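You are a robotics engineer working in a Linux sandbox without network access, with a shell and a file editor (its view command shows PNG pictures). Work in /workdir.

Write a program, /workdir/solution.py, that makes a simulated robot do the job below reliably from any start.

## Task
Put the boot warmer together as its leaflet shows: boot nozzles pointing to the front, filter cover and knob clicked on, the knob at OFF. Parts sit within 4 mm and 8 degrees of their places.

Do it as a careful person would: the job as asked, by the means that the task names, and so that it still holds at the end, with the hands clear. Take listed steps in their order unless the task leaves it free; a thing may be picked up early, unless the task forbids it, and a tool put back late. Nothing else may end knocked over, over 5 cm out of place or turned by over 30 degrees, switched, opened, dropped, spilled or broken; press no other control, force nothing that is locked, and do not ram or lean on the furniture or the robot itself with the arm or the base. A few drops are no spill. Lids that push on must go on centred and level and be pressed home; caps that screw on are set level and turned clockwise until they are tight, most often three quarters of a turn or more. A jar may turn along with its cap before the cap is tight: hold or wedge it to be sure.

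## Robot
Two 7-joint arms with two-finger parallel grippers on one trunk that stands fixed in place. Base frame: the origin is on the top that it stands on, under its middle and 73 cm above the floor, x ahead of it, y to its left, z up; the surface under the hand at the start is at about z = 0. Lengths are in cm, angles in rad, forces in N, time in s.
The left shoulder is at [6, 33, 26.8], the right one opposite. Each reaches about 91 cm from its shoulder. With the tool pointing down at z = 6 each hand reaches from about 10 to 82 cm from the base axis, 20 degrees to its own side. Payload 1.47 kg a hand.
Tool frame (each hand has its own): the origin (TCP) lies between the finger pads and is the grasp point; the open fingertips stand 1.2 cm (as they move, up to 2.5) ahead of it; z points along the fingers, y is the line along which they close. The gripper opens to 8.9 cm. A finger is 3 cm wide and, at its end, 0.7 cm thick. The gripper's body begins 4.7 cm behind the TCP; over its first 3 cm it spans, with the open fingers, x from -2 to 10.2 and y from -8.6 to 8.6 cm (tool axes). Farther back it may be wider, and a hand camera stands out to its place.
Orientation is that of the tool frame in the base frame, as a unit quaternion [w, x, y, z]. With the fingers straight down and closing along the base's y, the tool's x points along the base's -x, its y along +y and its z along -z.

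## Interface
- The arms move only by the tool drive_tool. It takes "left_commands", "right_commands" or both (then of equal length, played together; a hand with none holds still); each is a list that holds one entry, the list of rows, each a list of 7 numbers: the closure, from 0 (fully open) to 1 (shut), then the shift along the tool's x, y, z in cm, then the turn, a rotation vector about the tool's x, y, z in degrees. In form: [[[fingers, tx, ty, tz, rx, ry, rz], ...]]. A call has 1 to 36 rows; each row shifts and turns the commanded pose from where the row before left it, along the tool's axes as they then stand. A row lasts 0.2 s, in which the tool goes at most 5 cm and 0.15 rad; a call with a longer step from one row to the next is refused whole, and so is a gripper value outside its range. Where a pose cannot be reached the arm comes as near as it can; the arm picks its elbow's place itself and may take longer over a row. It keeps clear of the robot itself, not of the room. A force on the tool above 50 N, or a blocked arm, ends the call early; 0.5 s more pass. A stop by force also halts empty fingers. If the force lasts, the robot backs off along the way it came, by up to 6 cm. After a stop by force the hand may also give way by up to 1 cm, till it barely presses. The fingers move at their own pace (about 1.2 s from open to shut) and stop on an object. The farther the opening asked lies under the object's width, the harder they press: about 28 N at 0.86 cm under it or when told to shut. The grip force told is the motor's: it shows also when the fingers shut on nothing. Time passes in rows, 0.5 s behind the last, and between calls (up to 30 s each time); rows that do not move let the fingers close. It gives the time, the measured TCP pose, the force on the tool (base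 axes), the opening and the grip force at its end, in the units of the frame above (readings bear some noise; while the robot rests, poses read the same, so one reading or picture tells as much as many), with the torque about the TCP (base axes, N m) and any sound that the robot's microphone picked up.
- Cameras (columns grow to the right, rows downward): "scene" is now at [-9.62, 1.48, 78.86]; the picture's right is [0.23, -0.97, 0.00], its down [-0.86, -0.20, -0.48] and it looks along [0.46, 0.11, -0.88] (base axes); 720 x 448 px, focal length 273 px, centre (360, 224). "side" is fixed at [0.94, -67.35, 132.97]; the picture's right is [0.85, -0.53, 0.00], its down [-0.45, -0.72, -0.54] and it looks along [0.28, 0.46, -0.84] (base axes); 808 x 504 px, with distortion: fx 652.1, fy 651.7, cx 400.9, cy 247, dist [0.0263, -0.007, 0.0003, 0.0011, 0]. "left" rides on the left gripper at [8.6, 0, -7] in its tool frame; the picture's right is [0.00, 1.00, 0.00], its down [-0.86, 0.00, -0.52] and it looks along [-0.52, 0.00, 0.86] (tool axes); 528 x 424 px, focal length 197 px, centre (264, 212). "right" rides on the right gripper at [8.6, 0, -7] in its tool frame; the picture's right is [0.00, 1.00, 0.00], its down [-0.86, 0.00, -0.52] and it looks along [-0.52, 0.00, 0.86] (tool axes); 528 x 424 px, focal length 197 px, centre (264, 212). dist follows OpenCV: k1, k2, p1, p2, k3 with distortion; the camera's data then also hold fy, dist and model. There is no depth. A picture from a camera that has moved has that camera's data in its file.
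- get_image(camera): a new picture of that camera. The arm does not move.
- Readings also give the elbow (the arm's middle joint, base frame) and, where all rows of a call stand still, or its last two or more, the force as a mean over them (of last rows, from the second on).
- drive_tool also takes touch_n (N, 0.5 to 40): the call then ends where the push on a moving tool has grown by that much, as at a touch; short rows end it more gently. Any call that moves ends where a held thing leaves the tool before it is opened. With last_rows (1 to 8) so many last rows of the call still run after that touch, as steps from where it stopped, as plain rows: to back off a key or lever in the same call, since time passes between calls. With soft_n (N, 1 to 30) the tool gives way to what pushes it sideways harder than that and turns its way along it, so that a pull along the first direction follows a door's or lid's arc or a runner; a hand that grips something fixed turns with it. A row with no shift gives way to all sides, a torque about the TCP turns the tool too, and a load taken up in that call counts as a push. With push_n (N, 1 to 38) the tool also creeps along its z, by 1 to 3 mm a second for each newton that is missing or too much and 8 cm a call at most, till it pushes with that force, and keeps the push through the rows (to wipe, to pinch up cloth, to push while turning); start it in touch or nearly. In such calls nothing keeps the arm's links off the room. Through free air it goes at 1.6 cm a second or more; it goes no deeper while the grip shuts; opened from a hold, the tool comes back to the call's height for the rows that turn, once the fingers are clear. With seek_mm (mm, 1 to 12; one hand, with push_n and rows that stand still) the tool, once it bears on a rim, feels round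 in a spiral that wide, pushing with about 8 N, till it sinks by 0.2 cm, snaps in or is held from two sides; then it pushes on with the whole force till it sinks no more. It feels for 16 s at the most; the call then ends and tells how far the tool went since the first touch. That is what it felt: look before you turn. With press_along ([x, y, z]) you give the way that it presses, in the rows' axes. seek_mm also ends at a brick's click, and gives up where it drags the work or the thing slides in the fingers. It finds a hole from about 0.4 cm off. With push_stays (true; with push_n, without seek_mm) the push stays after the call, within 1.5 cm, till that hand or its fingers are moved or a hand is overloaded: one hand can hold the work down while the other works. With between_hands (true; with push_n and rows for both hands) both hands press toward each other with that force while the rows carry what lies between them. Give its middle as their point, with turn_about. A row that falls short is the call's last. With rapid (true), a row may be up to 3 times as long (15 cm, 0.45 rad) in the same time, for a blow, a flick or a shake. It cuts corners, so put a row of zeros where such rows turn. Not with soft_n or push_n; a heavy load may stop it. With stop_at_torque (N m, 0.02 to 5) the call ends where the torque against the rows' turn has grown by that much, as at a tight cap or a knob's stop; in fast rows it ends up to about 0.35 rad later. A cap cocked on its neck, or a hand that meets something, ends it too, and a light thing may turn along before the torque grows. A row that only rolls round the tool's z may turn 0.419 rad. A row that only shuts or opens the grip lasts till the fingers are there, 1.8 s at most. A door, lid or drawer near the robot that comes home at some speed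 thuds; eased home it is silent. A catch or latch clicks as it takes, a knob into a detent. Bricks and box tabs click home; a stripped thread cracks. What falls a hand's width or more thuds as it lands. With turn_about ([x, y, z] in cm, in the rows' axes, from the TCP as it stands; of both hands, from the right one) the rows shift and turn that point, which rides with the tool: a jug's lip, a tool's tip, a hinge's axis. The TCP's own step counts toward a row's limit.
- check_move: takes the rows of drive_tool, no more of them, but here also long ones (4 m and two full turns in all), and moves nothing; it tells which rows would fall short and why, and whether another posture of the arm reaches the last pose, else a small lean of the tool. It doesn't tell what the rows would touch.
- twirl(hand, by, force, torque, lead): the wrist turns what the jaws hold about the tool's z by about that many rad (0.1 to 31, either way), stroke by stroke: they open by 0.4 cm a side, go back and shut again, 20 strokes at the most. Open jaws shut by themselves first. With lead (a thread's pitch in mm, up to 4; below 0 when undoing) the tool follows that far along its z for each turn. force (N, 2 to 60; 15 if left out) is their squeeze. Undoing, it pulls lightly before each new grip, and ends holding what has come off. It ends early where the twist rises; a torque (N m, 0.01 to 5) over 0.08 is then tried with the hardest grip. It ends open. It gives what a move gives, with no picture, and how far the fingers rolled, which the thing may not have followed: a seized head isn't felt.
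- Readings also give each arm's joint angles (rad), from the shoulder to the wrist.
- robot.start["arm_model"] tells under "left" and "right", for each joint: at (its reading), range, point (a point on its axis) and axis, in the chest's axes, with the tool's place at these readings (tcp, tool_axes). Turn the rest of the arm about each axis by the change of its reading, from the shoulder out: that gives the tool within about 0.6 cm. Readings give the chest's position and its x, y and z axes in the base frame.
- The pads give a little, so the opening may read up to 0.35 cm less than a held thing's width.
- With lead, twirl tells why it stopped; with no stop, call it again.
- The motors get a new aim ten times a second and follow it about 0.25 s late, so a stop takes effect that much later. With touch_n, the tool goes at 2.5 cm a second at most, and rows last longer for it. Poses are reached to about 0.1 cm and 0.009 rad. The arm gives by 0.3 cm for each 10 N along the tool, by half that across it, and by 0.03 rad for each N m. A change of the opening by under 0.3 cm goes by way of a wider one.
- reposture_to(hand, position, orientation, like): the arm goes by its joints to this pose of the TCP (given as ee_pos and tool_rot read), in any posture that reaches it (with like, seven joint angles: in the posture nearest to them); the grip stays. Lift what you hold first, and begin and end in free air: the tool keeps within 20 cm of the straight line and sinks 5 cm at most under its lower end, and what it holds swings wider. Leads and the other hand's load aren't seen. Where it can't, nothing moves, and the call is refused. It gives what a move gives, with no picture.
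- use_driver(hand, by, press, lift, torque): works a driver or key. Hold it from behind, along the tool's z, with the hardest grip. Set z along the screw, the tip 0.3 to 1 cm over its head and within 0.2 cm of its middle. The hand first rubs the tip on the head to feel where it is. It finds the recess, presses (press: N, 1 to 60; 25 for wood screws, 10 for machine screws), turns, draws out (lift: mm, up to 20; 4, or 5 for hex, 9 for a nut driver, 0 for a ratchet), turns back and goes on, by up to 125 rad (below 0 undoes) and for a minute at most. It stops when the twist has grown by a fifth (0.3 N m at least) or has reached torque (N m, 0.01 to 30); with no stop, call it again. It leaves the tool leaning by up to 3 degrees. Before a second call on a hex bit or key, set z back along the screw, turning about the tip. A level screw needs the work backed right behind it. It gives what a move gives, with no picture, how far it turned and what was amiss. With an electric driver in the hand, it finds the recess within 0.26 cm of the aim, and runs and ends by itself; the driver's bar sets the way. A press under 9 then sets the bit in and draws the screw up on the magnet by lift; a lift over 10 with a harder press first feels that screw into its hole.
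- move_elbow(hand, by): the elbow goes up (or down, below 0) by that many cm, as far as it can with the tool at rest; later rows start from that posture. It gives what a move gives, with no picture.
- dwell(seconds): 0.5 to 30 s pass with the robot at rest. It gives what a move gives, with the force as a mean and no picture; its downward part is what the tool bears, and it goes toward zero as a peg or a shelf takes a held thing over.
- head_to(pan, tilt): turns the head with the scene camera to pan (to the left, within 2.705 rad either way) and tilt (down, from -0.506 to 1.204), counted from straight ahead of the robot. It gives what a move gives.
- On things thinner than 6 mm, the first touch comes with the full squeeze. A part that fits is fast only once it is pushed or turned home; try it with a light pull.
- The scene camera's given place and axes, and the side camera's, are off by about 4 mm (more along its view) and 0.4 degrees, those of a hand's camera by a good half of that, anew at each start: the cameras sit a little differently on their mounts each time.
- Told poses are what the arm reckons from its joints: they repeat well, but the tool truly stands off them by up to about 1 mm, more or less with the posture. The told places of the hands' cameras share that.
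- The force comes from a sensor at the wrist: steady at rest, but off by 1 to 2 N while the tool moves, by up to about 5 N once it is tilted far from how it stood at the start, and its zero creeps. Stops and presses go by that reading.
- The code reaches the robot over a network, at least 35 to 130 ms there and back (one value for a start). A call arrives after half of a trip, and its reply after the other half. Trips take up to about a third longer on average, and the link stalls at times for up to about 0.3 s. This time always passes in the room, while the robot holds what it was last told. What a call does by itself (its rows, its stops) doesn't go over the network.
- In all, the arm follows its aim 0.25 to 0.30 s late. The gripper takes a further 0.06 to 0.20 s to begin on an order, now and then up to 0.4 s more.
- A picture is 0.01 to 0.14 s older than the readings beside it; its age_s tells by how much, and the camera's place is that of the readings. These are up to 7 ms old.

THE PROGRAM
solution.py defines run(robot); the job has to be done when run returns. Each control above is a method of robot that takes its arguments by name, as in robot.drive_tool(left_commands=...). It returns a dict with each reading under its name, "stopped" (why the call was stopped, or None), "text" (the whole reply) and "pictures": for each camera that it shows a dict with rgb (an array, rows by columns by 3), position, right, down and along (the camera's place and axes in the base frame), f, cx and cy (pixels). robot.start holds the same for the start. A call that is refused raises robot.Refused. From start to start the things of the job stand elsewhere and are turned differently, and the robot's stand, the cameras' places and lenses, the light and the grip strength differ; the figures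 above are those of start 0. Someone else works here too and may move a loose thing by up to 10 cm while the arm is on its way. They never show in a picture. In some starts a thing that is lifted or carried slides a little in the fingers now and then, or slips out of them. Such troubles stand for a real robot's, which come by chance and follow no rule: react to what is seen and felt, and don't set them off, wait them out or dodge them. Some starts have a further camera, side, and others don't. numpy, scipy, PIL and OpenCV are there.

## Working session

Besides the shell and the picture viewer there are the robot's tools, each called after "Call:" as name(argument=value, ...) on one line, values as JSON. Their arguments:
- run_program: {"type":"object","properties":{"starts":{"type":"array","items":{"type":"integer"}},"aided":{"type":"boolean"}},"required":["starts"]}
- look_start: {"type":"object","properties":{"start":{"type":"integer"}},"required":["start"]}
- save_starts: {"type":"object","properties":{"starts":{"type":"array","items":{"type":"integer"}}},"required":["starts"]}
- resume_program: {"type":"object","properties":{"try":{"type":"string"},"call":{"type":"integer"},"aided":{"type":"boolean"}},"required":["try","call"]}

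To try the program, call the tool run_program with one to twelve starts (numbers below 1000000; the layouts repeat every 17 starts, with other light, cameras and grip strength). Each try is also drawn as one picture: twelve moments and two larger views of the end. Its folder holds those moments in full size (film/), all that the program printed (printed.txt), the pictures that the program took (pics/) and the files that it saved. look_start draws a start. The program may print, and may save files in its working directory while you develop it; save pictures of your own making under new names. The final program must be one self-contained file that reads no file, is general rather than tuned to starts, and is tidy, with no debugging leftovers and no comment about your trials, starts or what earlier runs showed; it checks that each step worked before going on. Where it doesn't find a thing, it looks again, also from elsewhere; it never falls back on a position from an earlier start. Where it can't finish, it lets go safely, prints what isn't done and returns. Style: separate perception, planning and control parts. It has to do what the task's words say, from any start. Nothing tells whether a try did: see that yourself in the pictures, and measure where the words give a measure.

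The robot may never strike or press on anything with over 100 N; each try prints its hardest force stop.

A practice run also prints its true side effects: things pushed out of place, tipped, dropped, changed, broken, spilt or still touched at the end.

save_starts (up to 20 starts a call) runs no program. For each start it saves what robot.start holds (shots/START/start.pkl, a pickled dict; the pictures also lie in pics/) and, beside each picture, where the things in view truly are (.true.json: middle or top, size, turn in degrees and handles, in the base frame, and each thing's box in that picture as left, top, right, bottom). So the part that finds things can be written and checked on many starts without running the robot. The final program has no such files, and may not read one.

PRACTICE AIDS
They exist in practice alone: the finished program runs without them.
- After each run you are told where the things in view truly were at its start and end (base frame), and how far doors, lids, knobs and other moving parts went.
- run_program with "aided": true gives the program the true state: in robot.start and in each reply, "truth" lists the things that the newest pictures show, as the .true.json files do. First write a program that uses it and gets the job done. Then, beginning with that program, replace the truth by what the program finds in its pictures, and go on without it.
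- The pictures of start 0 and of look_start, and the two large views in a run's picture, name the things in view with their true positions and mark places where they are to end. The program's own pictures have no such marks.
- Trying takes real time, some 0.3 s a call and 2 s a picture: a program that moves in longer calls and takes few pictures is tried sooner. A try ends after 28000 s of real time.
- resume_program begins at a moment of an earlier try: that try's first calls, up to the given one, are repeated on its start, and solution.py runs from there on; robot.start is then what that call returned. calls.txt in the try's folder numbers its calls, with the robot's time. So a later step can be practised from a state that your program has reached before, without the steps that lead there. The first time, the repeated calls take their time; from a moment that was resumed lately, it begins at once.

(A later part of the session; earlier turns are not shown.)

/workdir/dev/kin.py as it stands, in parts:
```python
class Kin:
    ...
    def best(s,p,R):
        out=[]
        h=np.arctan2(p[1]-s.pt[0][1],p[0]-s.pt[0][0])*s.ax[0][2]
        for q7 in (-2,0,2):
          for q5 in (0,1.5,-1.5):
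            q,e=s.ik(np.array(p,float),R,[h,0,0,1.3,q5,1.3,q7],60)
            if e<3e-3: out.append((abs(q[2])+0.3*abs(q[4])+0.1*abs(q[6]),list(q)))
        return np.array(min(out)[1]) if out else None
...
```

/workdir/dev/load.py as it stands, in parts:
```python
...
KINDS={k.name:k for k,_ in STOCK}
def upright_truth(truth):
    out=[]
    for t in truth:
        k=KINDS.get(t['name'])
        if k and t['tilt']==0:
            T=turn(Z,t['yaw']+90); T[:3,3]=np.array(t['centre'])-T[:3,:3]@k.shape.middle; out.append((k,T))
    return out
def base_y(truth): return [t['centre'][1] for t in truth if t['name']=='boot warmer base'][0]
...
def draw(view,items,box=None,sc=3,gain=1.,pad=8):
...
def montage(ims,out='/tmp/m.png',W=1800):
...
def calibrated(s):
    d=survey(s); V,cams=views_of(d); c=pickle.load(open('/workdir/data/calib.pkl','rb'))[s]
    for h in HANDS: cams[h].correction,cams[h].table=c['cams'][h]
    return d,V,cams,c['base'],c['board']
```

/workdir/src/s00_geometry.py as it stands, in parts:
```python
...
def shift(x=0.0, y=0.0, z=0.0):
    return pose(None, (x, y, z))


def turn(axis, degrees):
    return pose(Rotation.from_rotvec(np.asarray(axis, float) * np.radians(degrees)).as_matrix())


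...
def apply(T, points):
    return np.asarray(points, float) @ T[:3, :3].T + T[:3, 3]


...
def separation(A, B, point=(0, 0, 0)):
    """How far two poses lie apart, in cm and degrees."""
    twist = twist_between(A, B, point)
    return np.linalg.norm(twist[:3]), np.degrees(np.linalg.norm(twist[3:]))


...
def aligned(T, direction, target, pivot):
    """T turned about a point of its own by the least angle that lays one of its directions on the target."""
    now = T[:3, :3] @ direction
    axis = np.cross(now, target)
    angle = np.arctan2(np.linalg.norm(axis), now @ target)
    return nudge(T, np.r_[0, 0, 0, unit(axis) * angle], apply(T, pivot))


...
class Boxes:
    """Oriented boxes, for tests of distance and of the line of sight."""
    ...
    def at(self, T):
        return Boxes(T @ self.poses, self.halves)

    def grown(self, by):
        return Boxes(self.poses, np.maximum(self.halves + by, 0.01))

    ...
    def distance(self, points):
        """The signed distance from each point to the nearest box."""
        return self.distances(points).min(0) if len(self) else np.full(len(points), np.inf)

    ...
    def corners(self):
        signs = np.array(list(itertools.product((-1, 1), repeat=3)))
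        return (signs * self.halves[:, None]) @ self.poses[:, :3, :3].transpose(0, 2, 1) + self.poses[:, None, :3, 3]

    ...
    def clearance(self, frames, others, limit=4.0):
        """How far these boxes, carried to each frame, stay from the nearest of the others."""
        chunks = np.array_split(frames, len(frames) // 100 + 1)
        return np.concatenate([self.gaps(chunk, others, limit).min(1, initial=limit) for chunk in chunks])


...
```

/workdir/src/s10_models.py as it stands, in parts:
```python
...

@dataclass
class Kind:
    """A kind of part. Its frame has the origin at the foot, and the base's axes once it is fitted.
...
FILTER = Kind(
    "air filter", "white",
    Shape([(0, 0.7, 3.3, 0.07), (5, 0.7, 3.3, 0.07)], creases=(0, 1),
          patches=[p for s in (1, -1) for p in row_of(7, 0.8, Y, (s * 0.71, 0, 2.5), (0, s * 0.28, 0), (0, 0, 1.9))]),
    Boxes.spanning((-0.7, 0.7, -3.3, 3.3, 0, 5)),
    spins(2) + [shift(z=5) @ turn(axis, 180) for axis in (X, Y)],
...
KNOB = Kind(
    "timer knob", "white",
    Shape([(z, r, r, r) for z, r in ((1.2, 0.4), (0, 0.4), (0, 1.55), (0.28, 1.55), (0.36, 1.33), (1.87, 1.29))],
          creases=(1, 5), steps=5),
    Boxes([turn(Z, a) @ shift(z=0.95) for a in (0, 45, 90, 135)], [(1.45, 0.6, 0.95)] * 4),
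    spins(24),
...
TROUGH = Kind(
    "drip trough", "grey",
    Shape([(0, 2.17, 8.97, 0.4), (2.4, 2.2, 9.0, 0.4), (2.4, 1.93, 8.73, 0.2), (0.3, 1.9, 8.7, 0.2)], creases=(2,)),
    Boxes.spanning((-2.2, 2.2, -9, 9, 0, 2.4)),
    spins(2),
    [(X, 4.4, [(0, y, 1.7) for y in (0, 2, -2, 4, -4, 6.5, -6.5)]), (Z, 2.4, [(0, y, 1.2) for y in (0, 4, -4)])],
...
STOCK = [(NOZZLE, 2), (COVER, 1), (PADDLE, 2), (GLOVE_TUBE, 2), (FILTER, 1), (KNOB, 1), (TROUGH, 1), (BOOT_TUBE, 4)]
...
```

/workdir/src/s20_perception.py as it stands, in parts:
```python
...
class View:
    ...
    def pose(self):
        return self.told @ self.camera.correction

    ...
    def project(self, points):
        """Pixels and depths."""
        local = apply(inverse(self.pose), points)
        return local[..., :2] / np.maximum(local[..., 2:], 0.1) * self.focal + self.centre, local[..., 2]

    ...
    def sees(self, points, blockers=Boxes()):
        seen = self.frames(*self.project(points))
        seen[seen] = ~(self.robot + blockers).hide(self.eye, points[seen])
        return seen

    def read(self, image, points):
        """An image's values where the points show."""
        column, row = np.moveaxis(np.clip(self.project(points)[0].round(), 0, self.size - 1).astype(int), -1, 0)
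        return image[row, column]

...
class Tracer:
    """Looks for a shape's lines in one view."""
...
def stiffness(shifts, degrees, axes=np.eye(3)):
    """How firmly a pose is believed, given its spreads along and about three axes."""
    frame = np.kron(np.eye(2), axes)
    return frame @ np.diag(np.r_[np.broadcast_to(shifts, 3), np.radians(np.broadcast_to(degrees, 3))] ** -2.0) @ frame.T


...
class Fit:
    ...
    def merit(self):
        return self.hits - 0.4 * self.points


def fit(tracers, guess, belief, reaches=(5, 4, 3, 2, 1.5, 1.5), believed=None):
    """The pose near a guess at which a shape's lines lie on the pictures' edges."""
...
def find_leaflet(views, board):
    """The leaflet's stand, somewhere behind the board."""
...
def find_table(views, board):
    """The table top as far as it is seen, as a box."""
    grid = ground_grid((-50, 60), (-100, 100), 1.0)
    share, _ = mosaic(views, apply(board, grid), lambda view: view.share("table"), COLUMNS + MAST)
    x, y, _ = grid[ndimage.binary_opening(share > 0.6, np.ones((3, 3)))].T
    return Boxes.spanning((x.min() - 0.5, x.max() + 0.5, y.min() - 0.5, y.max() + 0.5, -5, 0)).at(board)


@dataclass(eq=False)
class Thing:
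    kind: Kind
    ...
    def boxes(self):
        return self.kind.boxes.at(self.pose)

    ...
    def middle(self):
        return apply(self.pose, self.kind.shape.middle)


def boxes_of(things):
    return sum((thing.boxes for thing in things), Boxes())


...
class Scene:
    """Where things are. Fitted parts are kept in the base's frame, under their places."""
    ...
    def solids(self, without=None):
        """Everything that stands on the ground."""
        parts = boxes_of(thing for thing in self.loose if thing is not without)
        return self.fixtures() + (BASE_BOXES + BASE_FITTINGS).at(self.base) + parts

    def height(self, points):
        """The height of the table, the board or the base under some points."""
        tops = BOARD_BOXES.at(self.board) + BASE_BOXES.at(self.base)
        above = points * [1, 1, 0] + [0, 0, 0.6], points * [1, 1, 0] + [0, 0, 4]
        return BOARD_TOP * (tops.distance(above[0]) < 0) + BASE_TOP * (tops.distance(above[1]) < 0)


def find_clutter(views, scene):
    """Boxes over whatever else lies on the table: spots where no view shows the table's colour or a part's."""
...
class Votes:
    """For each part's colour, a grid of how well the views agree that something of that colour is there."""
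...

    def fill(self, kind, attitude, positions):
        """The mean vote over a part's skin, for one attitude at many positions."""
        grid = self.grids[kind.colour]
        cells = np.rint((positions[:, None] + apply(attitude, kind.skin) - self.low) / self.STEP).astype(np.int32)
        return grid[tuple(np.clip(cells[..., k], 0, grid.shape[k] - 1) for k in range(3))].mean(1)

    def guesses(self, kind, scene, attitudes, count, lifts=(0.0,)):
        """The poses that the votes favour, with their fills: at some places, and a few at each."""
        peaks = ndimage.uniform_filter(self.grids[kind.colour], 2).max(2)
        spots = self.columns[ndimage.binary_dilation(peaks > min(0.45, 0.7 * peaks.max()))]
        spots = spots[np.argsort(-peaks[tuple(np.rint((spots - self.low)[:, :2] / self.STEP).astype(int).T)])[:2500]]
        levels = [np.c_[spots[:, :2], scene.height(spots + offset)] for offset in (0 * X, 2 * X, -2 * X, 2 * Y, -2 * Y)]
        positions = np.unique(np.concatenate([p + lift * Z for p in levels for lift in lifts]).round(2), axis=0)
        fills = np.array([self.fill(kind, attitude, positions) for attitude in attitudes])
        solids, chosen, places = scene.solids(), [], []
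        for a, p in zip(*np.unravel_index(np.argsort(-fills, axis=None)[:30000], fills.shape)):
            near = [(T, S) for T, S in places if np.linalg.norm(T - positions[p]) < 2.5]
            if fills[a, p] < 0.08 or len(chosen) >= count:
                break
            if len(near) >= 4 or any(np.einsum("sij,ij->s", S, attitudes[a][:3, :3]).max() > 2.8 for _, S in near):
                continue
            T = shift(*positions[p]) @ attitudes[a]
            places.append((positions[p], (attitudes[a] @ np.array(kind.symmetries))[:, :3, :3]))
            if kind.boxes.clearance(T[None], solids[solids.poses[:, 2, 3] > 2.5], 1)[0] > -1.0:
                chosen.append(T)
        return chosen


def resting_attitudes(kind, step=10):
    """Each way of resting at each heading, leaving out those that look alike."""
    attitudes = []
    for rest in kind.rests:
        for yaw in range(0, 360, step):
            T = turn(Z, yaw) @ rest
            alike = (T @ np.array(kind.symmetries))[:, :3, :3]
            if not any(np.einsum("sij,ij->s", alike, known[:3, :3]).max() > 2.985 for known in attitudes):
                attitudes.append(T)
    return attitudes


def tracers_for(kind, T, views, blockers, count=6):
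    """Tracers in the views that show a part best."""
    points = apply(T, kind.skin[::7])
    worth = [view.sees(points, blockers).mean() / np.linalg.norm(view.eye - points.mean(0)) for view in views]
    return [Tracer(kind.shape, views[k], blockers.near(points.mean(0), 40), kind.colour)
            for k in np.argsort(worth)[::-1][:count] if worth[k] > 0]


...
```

View /tmp/m.png

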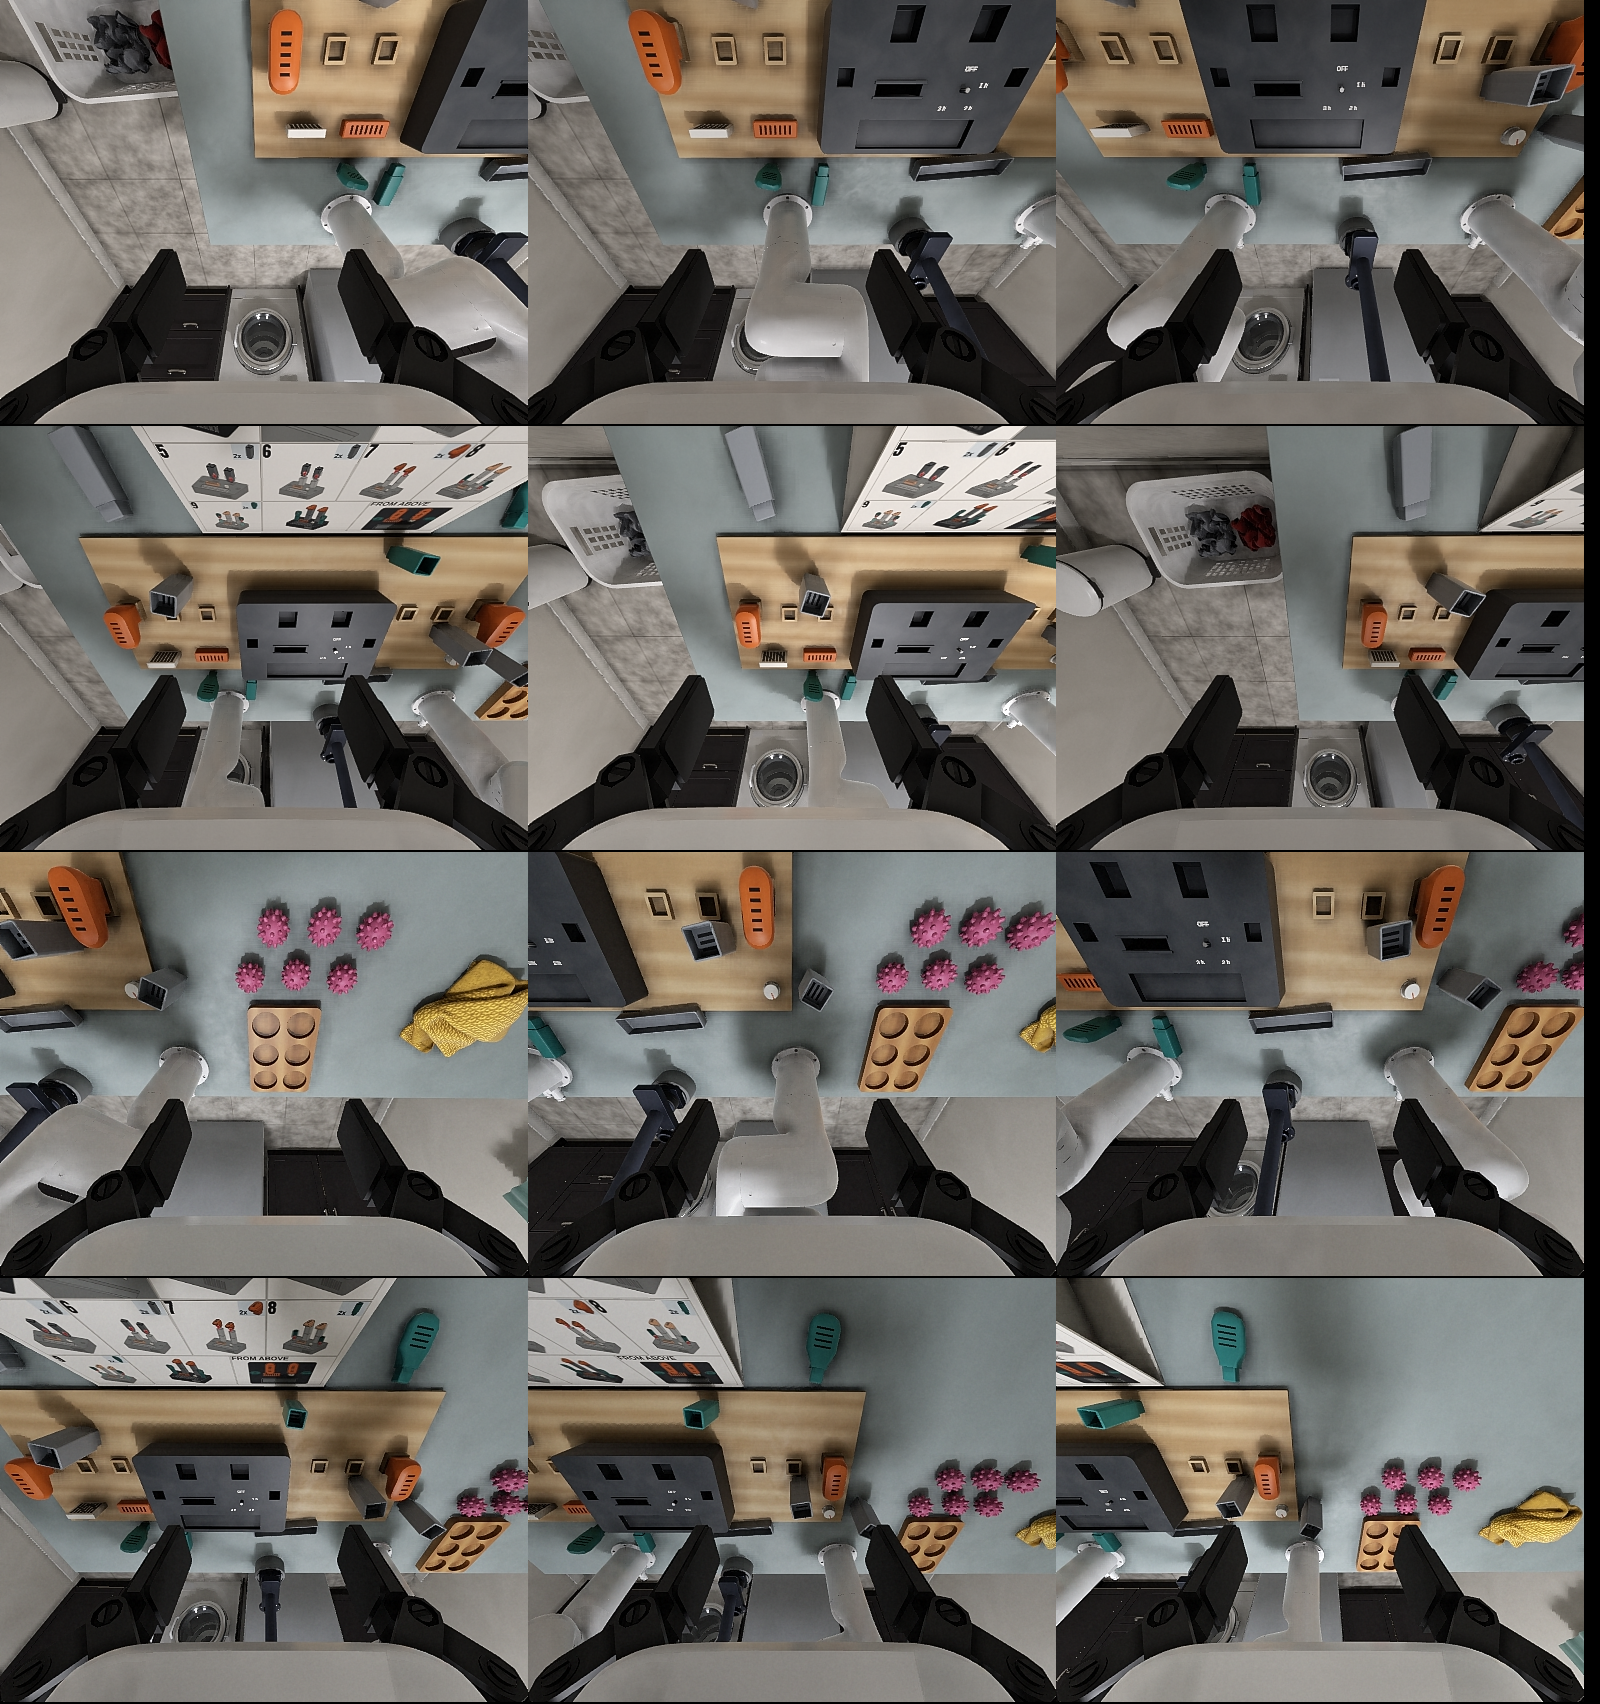

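```bash
cd /workdir; cat > dev/mkscenes.py <<'E'
exec(open('/workdir/dev/load.py').read())
out={}
for s in range(17):
    d,V,cams,base,board=calibrated(s)
    far=[v for v in V if v.tag=='far']
    leaflet,lq=find_leaflet(far,board); table=find_table(V,board)
    scene=Scene(base,board,leaflet,table); cl=find_clutter(V,scene)
    out[s]=(leaflet,table.poses,table.halves,cl.poses,cl.halves)
pickle.dump(out,open('/workdir/data/scenes.pkl','wb'))
E
python dev/mkscenes.py
cat >> dev/load.py <<'E'
def scene_of(s):
    d,V,cams,base,board=calibrated(s); l,tp,th,cp,ch=pickle.load(open('/workdir/data/scenes.pkl','rb'))[s]
    return d,V,Scene(base,board,l,Boxes(tp,th),Boxes(cp,ch))
E
cat > /tmp/a.py <<'E'
exec(open('/workdir/dev/load.py').read())
ims=[]
for s in (3,7,11):
    d,V,scene=scene_of(s); by=base_y(d['truth'])
    votes=Votes(V,scene,(5,by-66,0.3),(74,by+64,13))
    for k,T in upright_truth(d['truth']):
        tr=tracers_for(k,T,V,scene.solids().grown(-0.1))
        r=fit(tr,T,stiffness((1, 1, 0.5), (6, 6, 15)),(4, 3, 2.5, 2, 1.5))
        print(s,k.name,'fill %.2f'%votes.fill(k,T,np.zeros((1,3)))[0],'q %.2f n %d'%(r.quality,r.points),np.round(separation(r.pose,T,k.shape.middle),2))
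        if k in (FILTER,KNOB,TROUGH):
            for t in tr[:4]: ims.append(draw(t.view,[(k.shape,r.pose,Boxes())][:0],box=(lambda p:[*np.maximum(p.min(0)-8,0),*(p.max(0)+8)])(t.view.project(apply(T,k.shape.vertices))[0]),sc=4))
montage(ims)
E
python /tmp/a.py
```

```text
3 boot tube fill 0.60 q 0.60 n 491 [0.04 0.75]
3 boot tube fill 0.09 q 0.61 n 542 [0.03 0.75]
3 boot tube fill 0.55 q 0.58 n 442 [0.02 0.97]
3 boot nozzle fill 0.64 q 0.76 n 492 [0.06 0.74]
3 glove paddle fill 0.79 q 0.66 n 467 [0.04 0.78]
3 boot nozzle fill 0.62 q 0.77 n 515 [0.13 0.46]
3 glove tube fill 0.65 q 0.59 n 447 [0.1  0.55]
3 air filter fill -0.58 q 0.65 n 434 [0.07 0.54]
3 filter cover fill 0.81 q 0.78 n 541 [0.04 0.8 ]
3 timer knob fill 0.14 q 0.52 n 172 [0.1  6.39]
7 boot tube fill 0.31 q 0.52 n 439 [0.08 2.13]
7 boot tube fill 0.39 q 0.60 n 449 [0.01 0.47]
7 boot tube fill 0.51 q 0.50 n 655 [0.08 0.24]
7 boot tube fill 0.63 q 0.58 n 486 [0.03 0.28]
7 boot nozzle fill 0.58 q 0.70 n 522 [0.04 1.33]
7 glove tube fill 0.81 q 0.48 n 317 [0.08 1.17]
7 glove paddle fill 0.70 q 0.67 n 521 [0.07 0.35]
7 boot nozzle fill 0.52 q 0.76 n 509 [0.02 0.38]
7 glove tube fill 0.76 q 0.56 n 305 [0.07 5.32]
7 glove paddle fill 0.58 q 0.58 n 370 [0.11 0.75]
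7 air filter fill -0.54 q 0.56 n 392 [0.11 0.73]
7 drip trough fill 0.33 q 0.61 n 868 [0.07 2.29]
7 filter cover fill 0.62 q 0.78 n 497 [0.11 0.73]
7 timer knob fill 0.41 q 0.45 n 175 [0.09 7.86]
11 boot tube fill 0.68 q 0.48 n 547 [0.11 0.57]
11 boot tube fill 0.38 q 0.49 n 493 [0.08 0.91]
11 boot tube fill 0.37 q 0.37 n 458 [0.08 2.3 ]
11 boot tube fill 0.41 q 0.43 n 464 [0.12 2.08]
11 boot nozzle fill 0.66 q 0.69 n 514 [0.06 0.64]
11 glove tube fill 0.70 q 0.43 n 411 [0.06 3.68]
11 boot nozzle fill 0.66 q 0.73 n 515 [0.08 0.57]
11 glove tube fill 0.67 q 0.44 n 433 [0.13 1.43]
11 glove paddle fill 0.57 q 0.60 n 243 [0.09 1.07]
11 air filter fill -0.34 q 0.50 n 389 [0.08 2.17]
11 filter cover fill 0.73 q 0.70 n 516 [0.06 0.37]
11 timer knob fill 0.52 q 0.42 n 175 [0.06 6.58]
```

View /tmp/m.png

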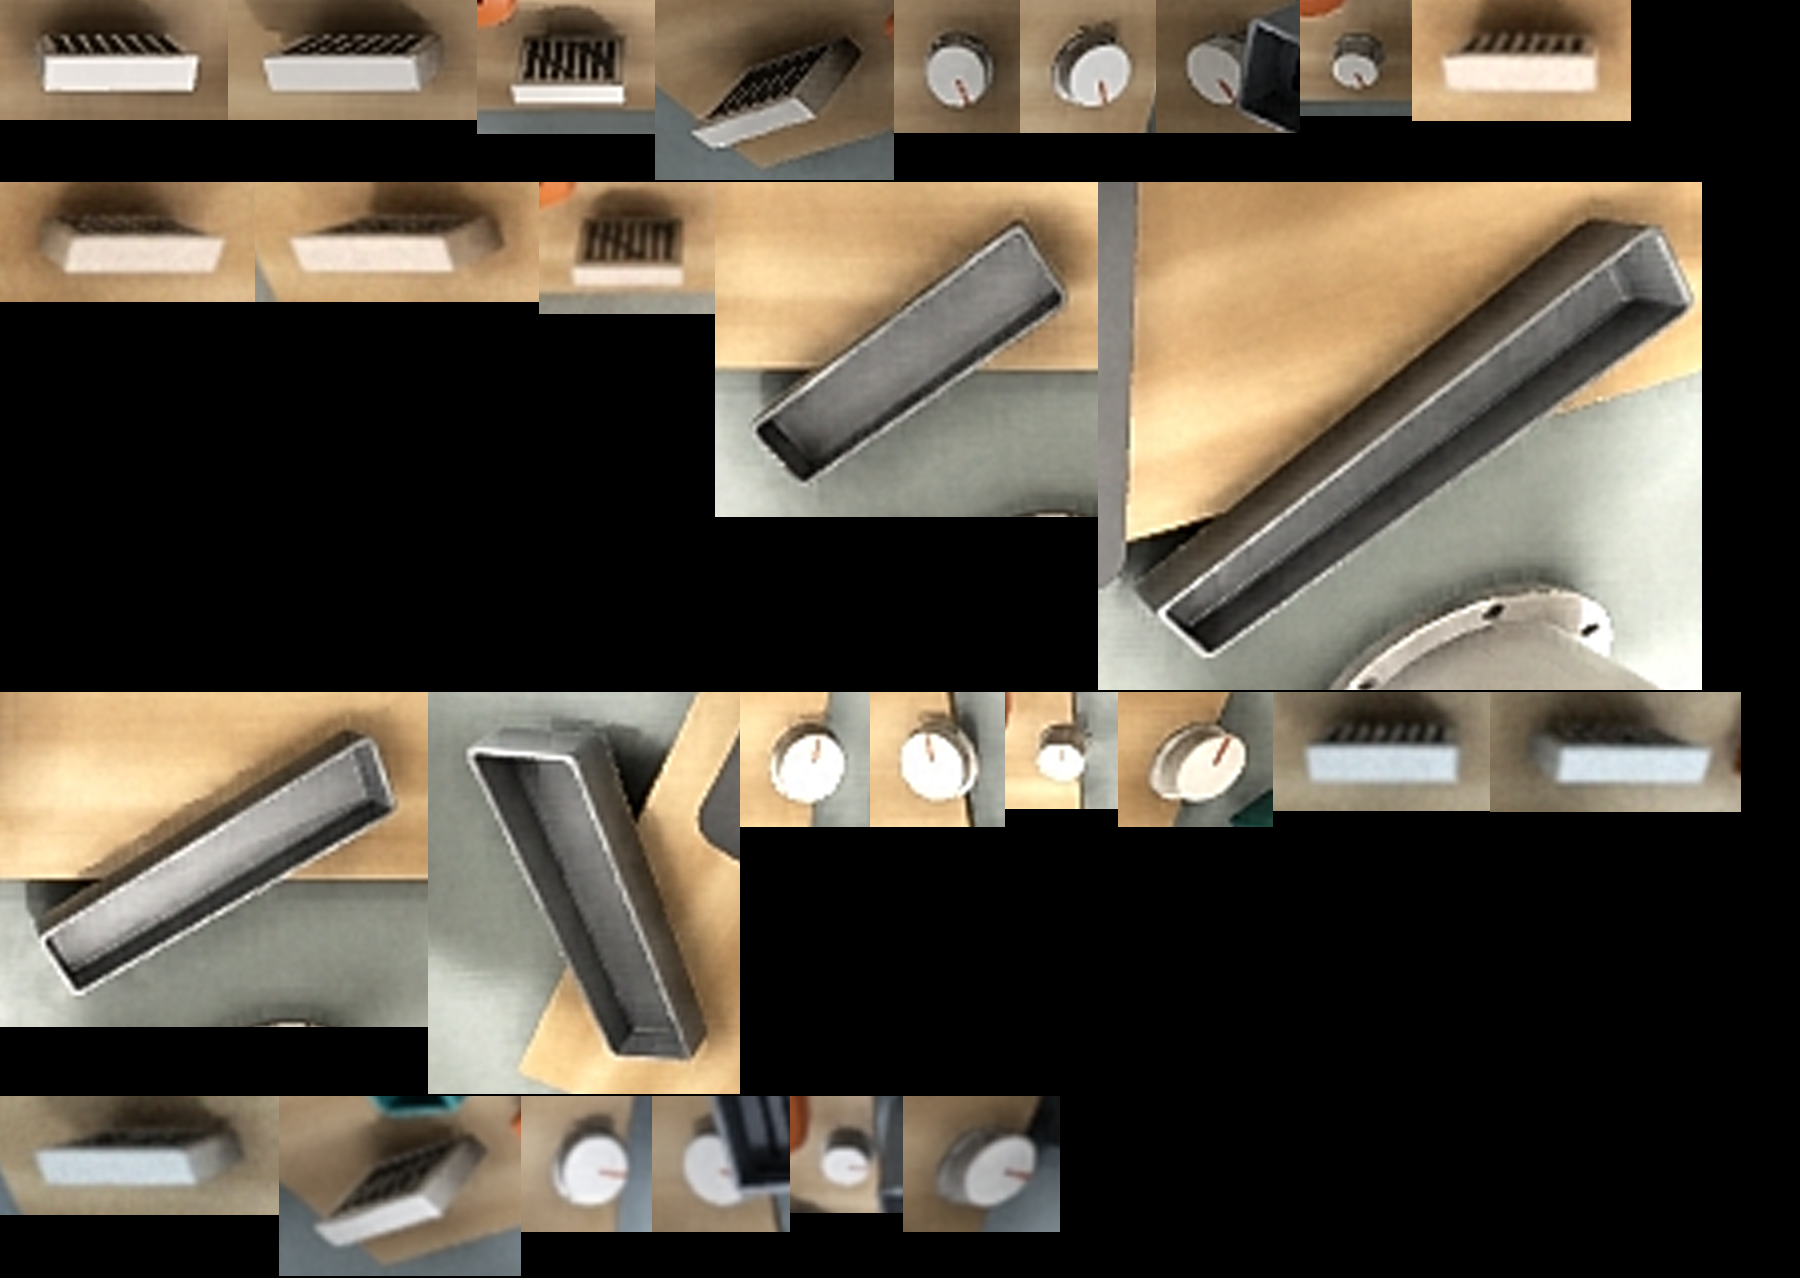

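```bash
cd /workdir; python - <<'E'
import re
p='src/s20_perception.py'; s=open(p).read()
i=s.index('    def fill(self, kind, attitude, positions):')
s=s[:i]+'''    def fill(self, kind, attitude, positions):
        """The mean vote over a part's skin, for one attitude at many positions. Tops show their colour best."""
        grid, skin = self.grids[kind.colour], apply(attitude, kind.skin)
        on_top = kind.boxes.at(attitude).distance(skin + 0.4 * Z) > 0
        weights = np.where(on_top, 1, 0.5 * (skin[:, 2] > skin[:, 2].min() + 0.5) * (kind.colour != "white"))
        cells = np.rint((positions[:, None] + skin[weights > 0] - self.low) / self.STEP).astype(np.int32)
        votes = grid[tuple(np.clip(cells[..., k], 0, grid.shape[k] - 1) for k in range(3))]
        return votes @ weights[weights > 0] / weights.sum()

    def positions(self, colour, scene, highest):
        """The points of the ground, up to some height, over which something of that colour may be."""
        peaks = ndimage.uniform_filter(self.grids[colour], 2).max(2)
        peaks[scene.height(self.columns.reshape(-1, 3)).reshape(peaks.shape) > highest] = -1
        lowest = max(min(0.4, 0.6 * peaks.max()), np.sort(peaks, None)[-min(1500, peaks.size)])
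        spots = self.columns[ndimage.binary_dilation(peaks > lowest)]
        levels = [np.c_[spots[:, :2], scene.height(spots + offset)] for offset in (0 * X, 2 * X, -2 * X, 2 * Y, -2 * Y)]
        positions = np.unique(np.concatenate(levels).round(2), axis=0)
        return positions[positions[:, 2] <= highest]

    def guesses(self, kind, attitudes, positions, solids, count):
        """The poses that the votes favour: at some places, and a few at each."""
        fills = np.array([self.fill(kind, attitude, positions) for attitude in attitudes])
        alike = (np.array(attitudes)[:, None] @ np.array(kind.symmetries))[..., :3, :3]
        chosen, tries = [], np.zeros(len(positions))
        while len(chosen) < count and fills.size and fills.max() > 0.05:
            a, p = np.unravel_index(fills.argmax(), fills.shape)
            near = np.linalg.norm(positions - positions[p], axis=1) < 2.5
            T = shift(*positions[p]) @ attitudes[a]
            if kind.boxes.clearance(T[None], solids, 1)[0] > -1.0:
                chosen.append((fills[a, p], T))
                tries[near] += 1
            else:
                near = np.linalg.norm(positions - positions[p], axis=1) < 1.3
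            fills[np.ix_(np.einsum("asij,ij->as", alike, alike[a, 0]).max(1) > 2.85, near)] = -1
            fills[:, tries >= 3] = -1
        return chosen


def headings_of(kind, rest):
    """A way of resting at each heading, leaving out those that look alike."""
    attitudes, step = [], 5 if kind.boxes.halves.max() > 6 else 10
    for yaw in range(0, 360, step):
        T = turn(Z, yaw) @ rest
        alike = (T @ np.array(kind.symmetries))[:, :3, :3]
        if not any(np.einsum("sij,ij->s", alike, known[:3, :3]).max() > 2.995 for known in attitudes):
            attitudes.append(T)
    return attitudes


def leanings_of(kind):
    """Ways of resting with one side propped up."""
    tilted = [turn(axis, angle) @ rest for rest in kind.rests for axis in (X, Y) for angle in (-40, -20, 20, 40)]
    return [shift(0, 0, -apply(T, kind.shape.vertices)[:, 2].min()) @ shift(*-apply(T, kind.shape.middle)) @ T
            for T in (shift(*-apply(T, kind.shape.middle)) @ T for T in tilted)]


def tracers_for(kind, T, views, blockers, count=6):
    """Tracers in the views that show a part best."""
    points = apply(T, kind.skin[::7])
    blockers = blockers.near(points.mean(0), 40)
    worth = [view.sees(points, blockers).mean() / np.linalg.norm(view.eye - points.mean(0)) for view in views]
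    return [Tracer(kind.shape, views[k], blockers, kind.colour)
            for k in np.argsort(worth)[::-1][:count] if worth[k] > 0]


def settled(kind, T, scene):
    """The pose next to T in which a part rests flat on the ground."""
    downs = np.array([-(rest @ S)[2, :3] for rest in kind.rests for S in kind.symmetries])
    T = aligned(T, downs[(downs @ T[2, :3]).argmin()], -Z, kind.shape.middle)
    ground = scene.height(apply(T, kind.mass_centre)[None])[0]
    return shift(z=ground - apply(T, kind.shape.vertices)[:, 2].min()) @ T


def fit_loose(kind, guess, views, scene, without=None, reaches=(4, 3, 2, 1.5)):
    """A loose part's fit. It is taken to rest flat unless the pictures speak clearly against that."""
    tracers = tracers_for(kind, guess, views, scene.solids(without).grown(-0.1))
    if not tracers:
        return Fit(guess, 0, 0)
    free = fit(tracers, guess, stiffness((1, 1, 0.5), (8, 8, 15)), reaches)
    flat = fit(tracers, settled(kind, free.pose, scene), stiffness((1, 1, 0.02), (0.2, 0.2, 15)), reaches[-3:])
    free = fit(tracers, free.pose, stiffness((1, 1, 0.5), (8, 8, 15)), (2, 1.5))
    return free if free.hits > 1.1 * flat.hits + 15 else flat


def find_parts(views, scene, wanted, low, high, thorough=False):
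    """Searches a region for the wanted kinds of parts, and adds those that it finds to the scene's loose ones.

    A thorough search also takes in the top of the base, and parts that lean on something.
    """
    votes, wanted, candidates = Votes(views, scene, low, high), list(wanted), []
    solids = scene.solids()
    tall = solids[solids.poses[:, 2, 3] > 2.5]
    for kind in dict.fromkeys(wanted):
        positions = votes.positions(kind.colour, scene, 10 if thorough else 2)
        count = 3 * wanted.count(kind) + 6
        guesses = [guess for rest in kind.rests + (leanings_of(kind) if thorough else [])
                   for guess in votes.guesses(kind, headings_of(kind, rest), positions, tall, count)]
        rough = []
        for _, guess in sorted(guesses, key=lambda pair: -pair[0])[:count * 4]:
            tracers = tracers_for(kind, guess, views, solids.grown(-0.1), 4)
            if tracers:
                rough.append(fit(tracers, guess, stiffness((1, 1, 0.5), (6, 6, 15)), (4, 3, 2)))
        for found in sorted(rough, key=lambda found: -found.quality)[:count]:
            candidates.append((kind, fit_loose(kind, found.pose, views, scene, reaches=(3, 2, 1.5))))
    for kind, found in sorted(candidates, key=lambda pair: -pair[1].merit):
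        if kind in wanted and kind.boxes.clearance(found.pose[None], boxes_of(scene.loose) + tall, 1)[0] > -0.6:
            found = fit_loose(kind, found.pose, views, scene, reaches=(2, 2, 1.5))
            found.fill = votes.fill(kind, found.pose, np.zeros((1, 3)))[0]
            if found.quality > 0.3 and found.fill > 0:
                scene.loose.append(Thing(kind, found.pose))
                scene.loose[-1].found = found
                wanted.remove(kind)
    return wanted
'''
s=s.replace("return self.hits - 0.4 * self.points","return self.hits - 0.3 * self.points")
open(p,'w').write(s)
p='src/s10_models.py'; s=open(p).read()
s=s.replace("@dataclass\nclass Kind:","@dataclass(eq=False)\nclass Kind:")
open(p,'w').write(s)
E
cat > dev/t_parts.py <<'E'
exec(open('/workdir/dev/load.py').read())
cv2.setNumThreads(1)
for s in map(int,sys.argv[1:]):
    d,V,scene=scene_of(s); by=base_y(d['truth']); t=[time.time()]
    W=find_parts(V,scene,[k for k,n in STOCK for _ in range(n)],(5,by-66,0.3),(74,by+64,13)); t.append(time.time()); n1=len(scene.loose)
    if W: W=find_parts(V,scene,W,(5,by-66,0.3),(74,by+64,13)); t.append(time.time())
    print('==',s,np.diff(t).round(1),'first',n1,'missing',[k.name for k in W],'minq',[(th.kind.name,round(th.found.quality,2),round(th.found.fill,2)) for th in sorted(scene.loose,key=lambda t:t.found.quality)[:2]])
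    for th in scene.loose:
        r=th.found
        tr=min((x for x in d['truth'] if x['name']==th.kind.name),key=lambda x:np.linalg.norm(x['centre']-th.middle)); e=np.linalg.norm(tr['centre']-th.middle)
        tilt=np.degrees(np.arccos(th.pose[2,2].clip(-1,1)))
        if th.kind is FILTER: tilt=min(tilt,180-tilt)
        if e>0.25 or abs(tilt-tr['tilt'])>3: print(f"{'  ' if e<1.2 else 'X '}{th.kind.name:13s}",th.middle.round(1),f"err {e:.2f} q {r.quality:.2f} n {r.points:.0f} fill {r.fill:.2f} tilt {tilt:.0f}/{tr['tilt']}")
    pickle.dump([(th.kind.name,th.pose) for th in scene.loose],open(f'/workdir/data/parts{s}.pkl','wb'))
E
export OMP_NUM_THREADS=1 OPENBLAS_NUM_THREADS=1
python -c "
exec(open('/workdir/dev/load.py').read())
for k,_ in STOCK: print(k.name,len(k.rests),[np.round(r[2,:3],2).tolist() for r in k.rests],len(k.skin))"
(python dev/t_parts.py 0 1 2 3 4 5 6 7 8 > /tmp/o1 2>&1 &  python dev/t_parts.py 9 10 11 12 13 14 15 16 > /tmp/o2 2>&1; wait); cat /tmp/o1 /tmp/o2
```

```text
boot nozzle 10 [[0.0, 0.0, 1.0], [0.72, 0.0, 0.7], [0.69, 0.42, 0.59], [0.69, -0.42, 0.59], [-0.97, 0.0, 0.25], [0.0, 1.0, 0.08], [0.0, -1.0, 0.08], [0.0, 0.5, -0.87], [0.0, -0.5, -0.87], [0.0, 0.0, -1.0]] 486
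filter cover 4 [[0.0, 0.0, 1.0], [1.0, 0.0, 0.0], [0.0, 1.0, 0.0], [0.0, 0.0, -1.0]] 128
glove paddle 4 [[0.0, 0.0, 1.0], [0.0, 0.95, 0.31], [0.99, 0.0, -0.11], [0.0, 0.0, -1.0]] 246
glove tube 3 [[0.0, 0.0, 1.0], [1.0, 0.0, 0.0], [0.0, 0.0, -1.0]] 172
air filter 3 [[0.0, 0.0, 1.0], [1.0, 0.0, 0.0], [0.0, 1.0, 0.0]] 138
timer knob 3 [[0.0, 0.0, 1.0], [0.82, 0.55, -0.16], [0.0, 0.0, -1.0]] 96
drip trough 4 [[0.0, 0.0, 1.0], [1.0, 0.0, 0.01], [0.0, 1.0, 0.01], [0.0, 0.0, -1.0]] 352
boot tube 3 [[0.0, 0.0, 1.0], [1.0, 0.0, 0.0], [0.0, 0.0, -1.0]] 334
== 0 [18.3  1.9] first 13 missing ['boot tube'] minq [('timer knob', np.float64(0.41), np.float64(0.82)), ('glove tube', np.float64(0.51), np.float64(0.8))]
== 1 [19.1] first 14 missing [] minq [('timer knob', np.float64(0.44), np.float64(0.71)), ('glove tube', np.float64(0.51), np.float64(0.85))]
== 2 [18.7] first 14 missing [] minq [('timer knob', np.float64(0.38), np.float64(0.78)), ('boot tube', np.float64(0.45), np.float64(0.3))]
  drip trough   [ 26.5 -25.5   1.9] err 0.56 q 0.58 n 859 fill 0.62 tilt 8/0
== 3 [18.5] first 14 missing [] minq [('drip trough', np.float64(0.46), np.float64(0.17)), ('timer knob', np.float64(0.46), np.float64(0.18))]
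X drip trough   [20.5 -3.8  3. ] err 1.54 q 0.46 n 833 fill 0.17 tilt 92/14
== 4 [16.9] first 14 missing [] minq [('timer knob', np.float64(0.38), np.float64(0.6)), ('boot tube', np.float64(0.41), np.float64(0.49))]
X drip trough   [ 20.1 -23.8   2.3] err 2.27 q 0.44 n 829 fill 0.44 tilt 8/5
  timer knob    [ 29.4 -39.5   2.1] err 0.27 q 0.38 n 162 fill 0.60 tilt 0/0
== 5 [18.3] first 14 missing [] minq [('timer knob', np.float64(0.39), np.float64(0.8)), ('boot tube', np.float64(0.44), np.float64(0.55))]
== 6 [17.9] first 14 missing [] minq [('timer knob', np.float64(0.39), np.float64(0.8)), ('boot tube', np.float64(0.43), np.float64(0.54))]
== 7 [16.4] first 14 missing [] minq [('glove paddle', np.float64(0.32), np.float64(0.67)), ('timer knob', np.float64(0.47), np.float64(0.55))]
  timer knob    [ 28.9 -41.1   2.3] err 0.17 q 0.47 n 172 fill 0.55 tilt 11/0
== 8 [16.3] first 14 missing [] minq [('timer knob', np.float64(0.44), np.float64(0.76)), ('glove tube', np.float64(0.54), np.float64(0.7))]
== 9 [18.5  2.7] first 13 missing ['boot tube'] minq [('boot tube', np.float64(0.33), np.float64(0.46)), ('timer knob', np.float64(0.41), np.float64(0.56))]
  drip trough   [ 16.7 -12.1   1.5] err 0.50 q 0.46 n 429 fill 0.12 tilt 168/5
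  timer knob    [ 26.7 -29.2   2.1] err 0.09 q 0.41 n 137 fill 0.56 tilt 180/0
== 10 [19.1] first 14 missing [] minq [('timer knob', np.float64(0.4), np.float64(0.78)), ('glove tube', np.float64(0.42), np.float64(0.64))]
  drip trough   [ 26.6 -35.4   2.2] err 0.27 q 0.51 n 834 fill 0.57 tilt 9/0
  timer knob    [ 26.7 -49.2   2.1] err 0.07 q 0.40 n 141 fill 0.78 tilt 180/0
== 11 [19.4] first 14 missing [] minq [('timer knob', np.float64(0.37), np.float64(0.76)), ('boot tube', np.float64(0.37), np.float64(0.35))]
  drip trough   [ 19.1 -41.1   1.9] err 0.24 q 0.55 n 631 fill 0.43 tilt 4/8
== 12 [17.5  2.1] first 13 missing ['boot tube'] minq [('drip trough', np.float64(0.46), np.float64(0.1)), ('glove tube', np.float64(0.46), np.float64(0.61))]
X drip trough   [ 19.8 -50.5   2.2] err 2.20 q 0.46 n 632 fill 0.10 tilt 5/5
  air filter    [27.4 15.9  3.7] err 0.59 q 0.49 n 377 fill 0.53 tilt 0/0
== 13 [15.6] first 14 missing [] minq [('boot tube', np.float64(0.34), np.float64(0.53)), ('timer knob', np.float64(0.39), np.float64(0.53))]
X drip trough   [ 20.6 -18.1   2.3] err 1.97 q 0.43 n 802 fill 0.09 tilt 4/6
== 14 [16.] first 14 missing [] minq [('boot tube', np.float64(0.41), np.float64(0.31)), ('timer knob', np.float64(0.43), np.float64(0.88))]
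== 15 [17.7] first 14 missing [] minq [('timer knob', np.float64(0.42), np.float64(0.53)), ('boot tube', np.float64(0.53), np.float64(0.43))]
== 16 [17.] first 14 missing [] minq [('glove tube', np.float64(0.37), np.float64(0.7)), ('timer knob', np.float64(0.37), np.float64(0.84))]
  drip trough   [ 17.8 -37.2   1.1] err 0.13 q 0.60 n 605 fill 0.25 tilt 6/0
```

```bash
cd /workdir; cat > /tmp/a.py <<'E'
exec(open('/workdir/dev/load.py').read())
ims=[]
for s,name in ((0,'boot tube'),(9,'boot tube'),(12,'boot tube'),(4,'drip trough'),(12,'drip trough'),(13,'drip trough'),(3,'drip trough')):
    d,V,scene=scene_of(s); P=[Thing(KINDS[n],T) for n,T in pickle.load(open(f'/workdir/data/parts{s}.pkl','rb'))]
    tr=max((x for x in d['truth'] if x['name']==name),key=lambda x:min(np.linalg.norm(x['centre']-p.middle) for p in P))
    c=np.array(tr['centre']); print(s,tr['name'],c,tr['tilt'],tr['yaw'],scene.table.corners()[0][[0,7]].round(0).tolist(),[c_[[0,7],:2].round(0).tolist() for c_ in scene.clutter.corners()])
    vs=[v for v in V if v.sees(c[None],scene.solids())[0]]; vs.sort(key=lambda v:np.linalg.norm(v.eye-c)); print(len(vs))
    for v in vs[:4]:
        p=v.project(c)[0]; it=[(q.kind.shape,q.pose,Boxes()) for q in P if np.linalg.norm(q.middle-c)<3]
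        ims.append(draw(v,it,box=[*np.maximum(p-55,0),*(p+55)],sc=2 if name=='boot tube' else 3))
montage(ims,W=1800)
E
python /tmp/a.py
```

```text
0 boot tube [35.2 55.4  2.1] 90 162.0 [[-5.0, -98.0, -5.0], [75.0, 59.0, -0.0]] [[[-5.0, -93.0], [39.0, -59.0]]]
7
9 boot tube [ 11.6 -24.2   2.1] 90 -93.0 [[-5.0, -89.0, -5.0], [75.0, 69.0, -0.0]] [[[-5.0, -81.0], [41.0, -49.0]]]
12
12 boot tube [10.6 -6.2  2.1] 90 112.0 [[-4.0, -119.0, -5.0], [75.0, 40.0, -0.0]] [[[-5.0, -113.0], [39.0, -79.0]], [[33.0, -67.0], [39.0, -63.0]]]
17
4 drip trough [ 18.  -23.1   2.1] 5 163.0 [[-5.0, -99.0, -5.0], [74.0, 59.0, 0.0]] [[[-5.0, -89.0], [39.0, -59.0]]]
15
12 drip trough [ 17.6 -50.9   2.1] 5 15.0 [[-4.0, -119.0, -5.0], [75.0, 40.0, -0.0]] [[[-5.0, -113.0], [39.0, -79.0]], [[33.0, -67.0], [39.0, -63.0]]]
10
13 drip trough [ 18.7 -18.6   2.1] 6 -162.0 [[-5.0, -88.0, -5.0], [75.0, 69.0, -0.0]] [[[-5.0, -79.0], [41.0, -49.0]]]
15
3 drip trough [19.4 -3.8  1.9] 14 -84.0 [[-5.0, -89.0, -5.0], [74.0, 70.0, -0.0]] [[[-5.0, -81.0], [39.0, -49.0]]]
13
```

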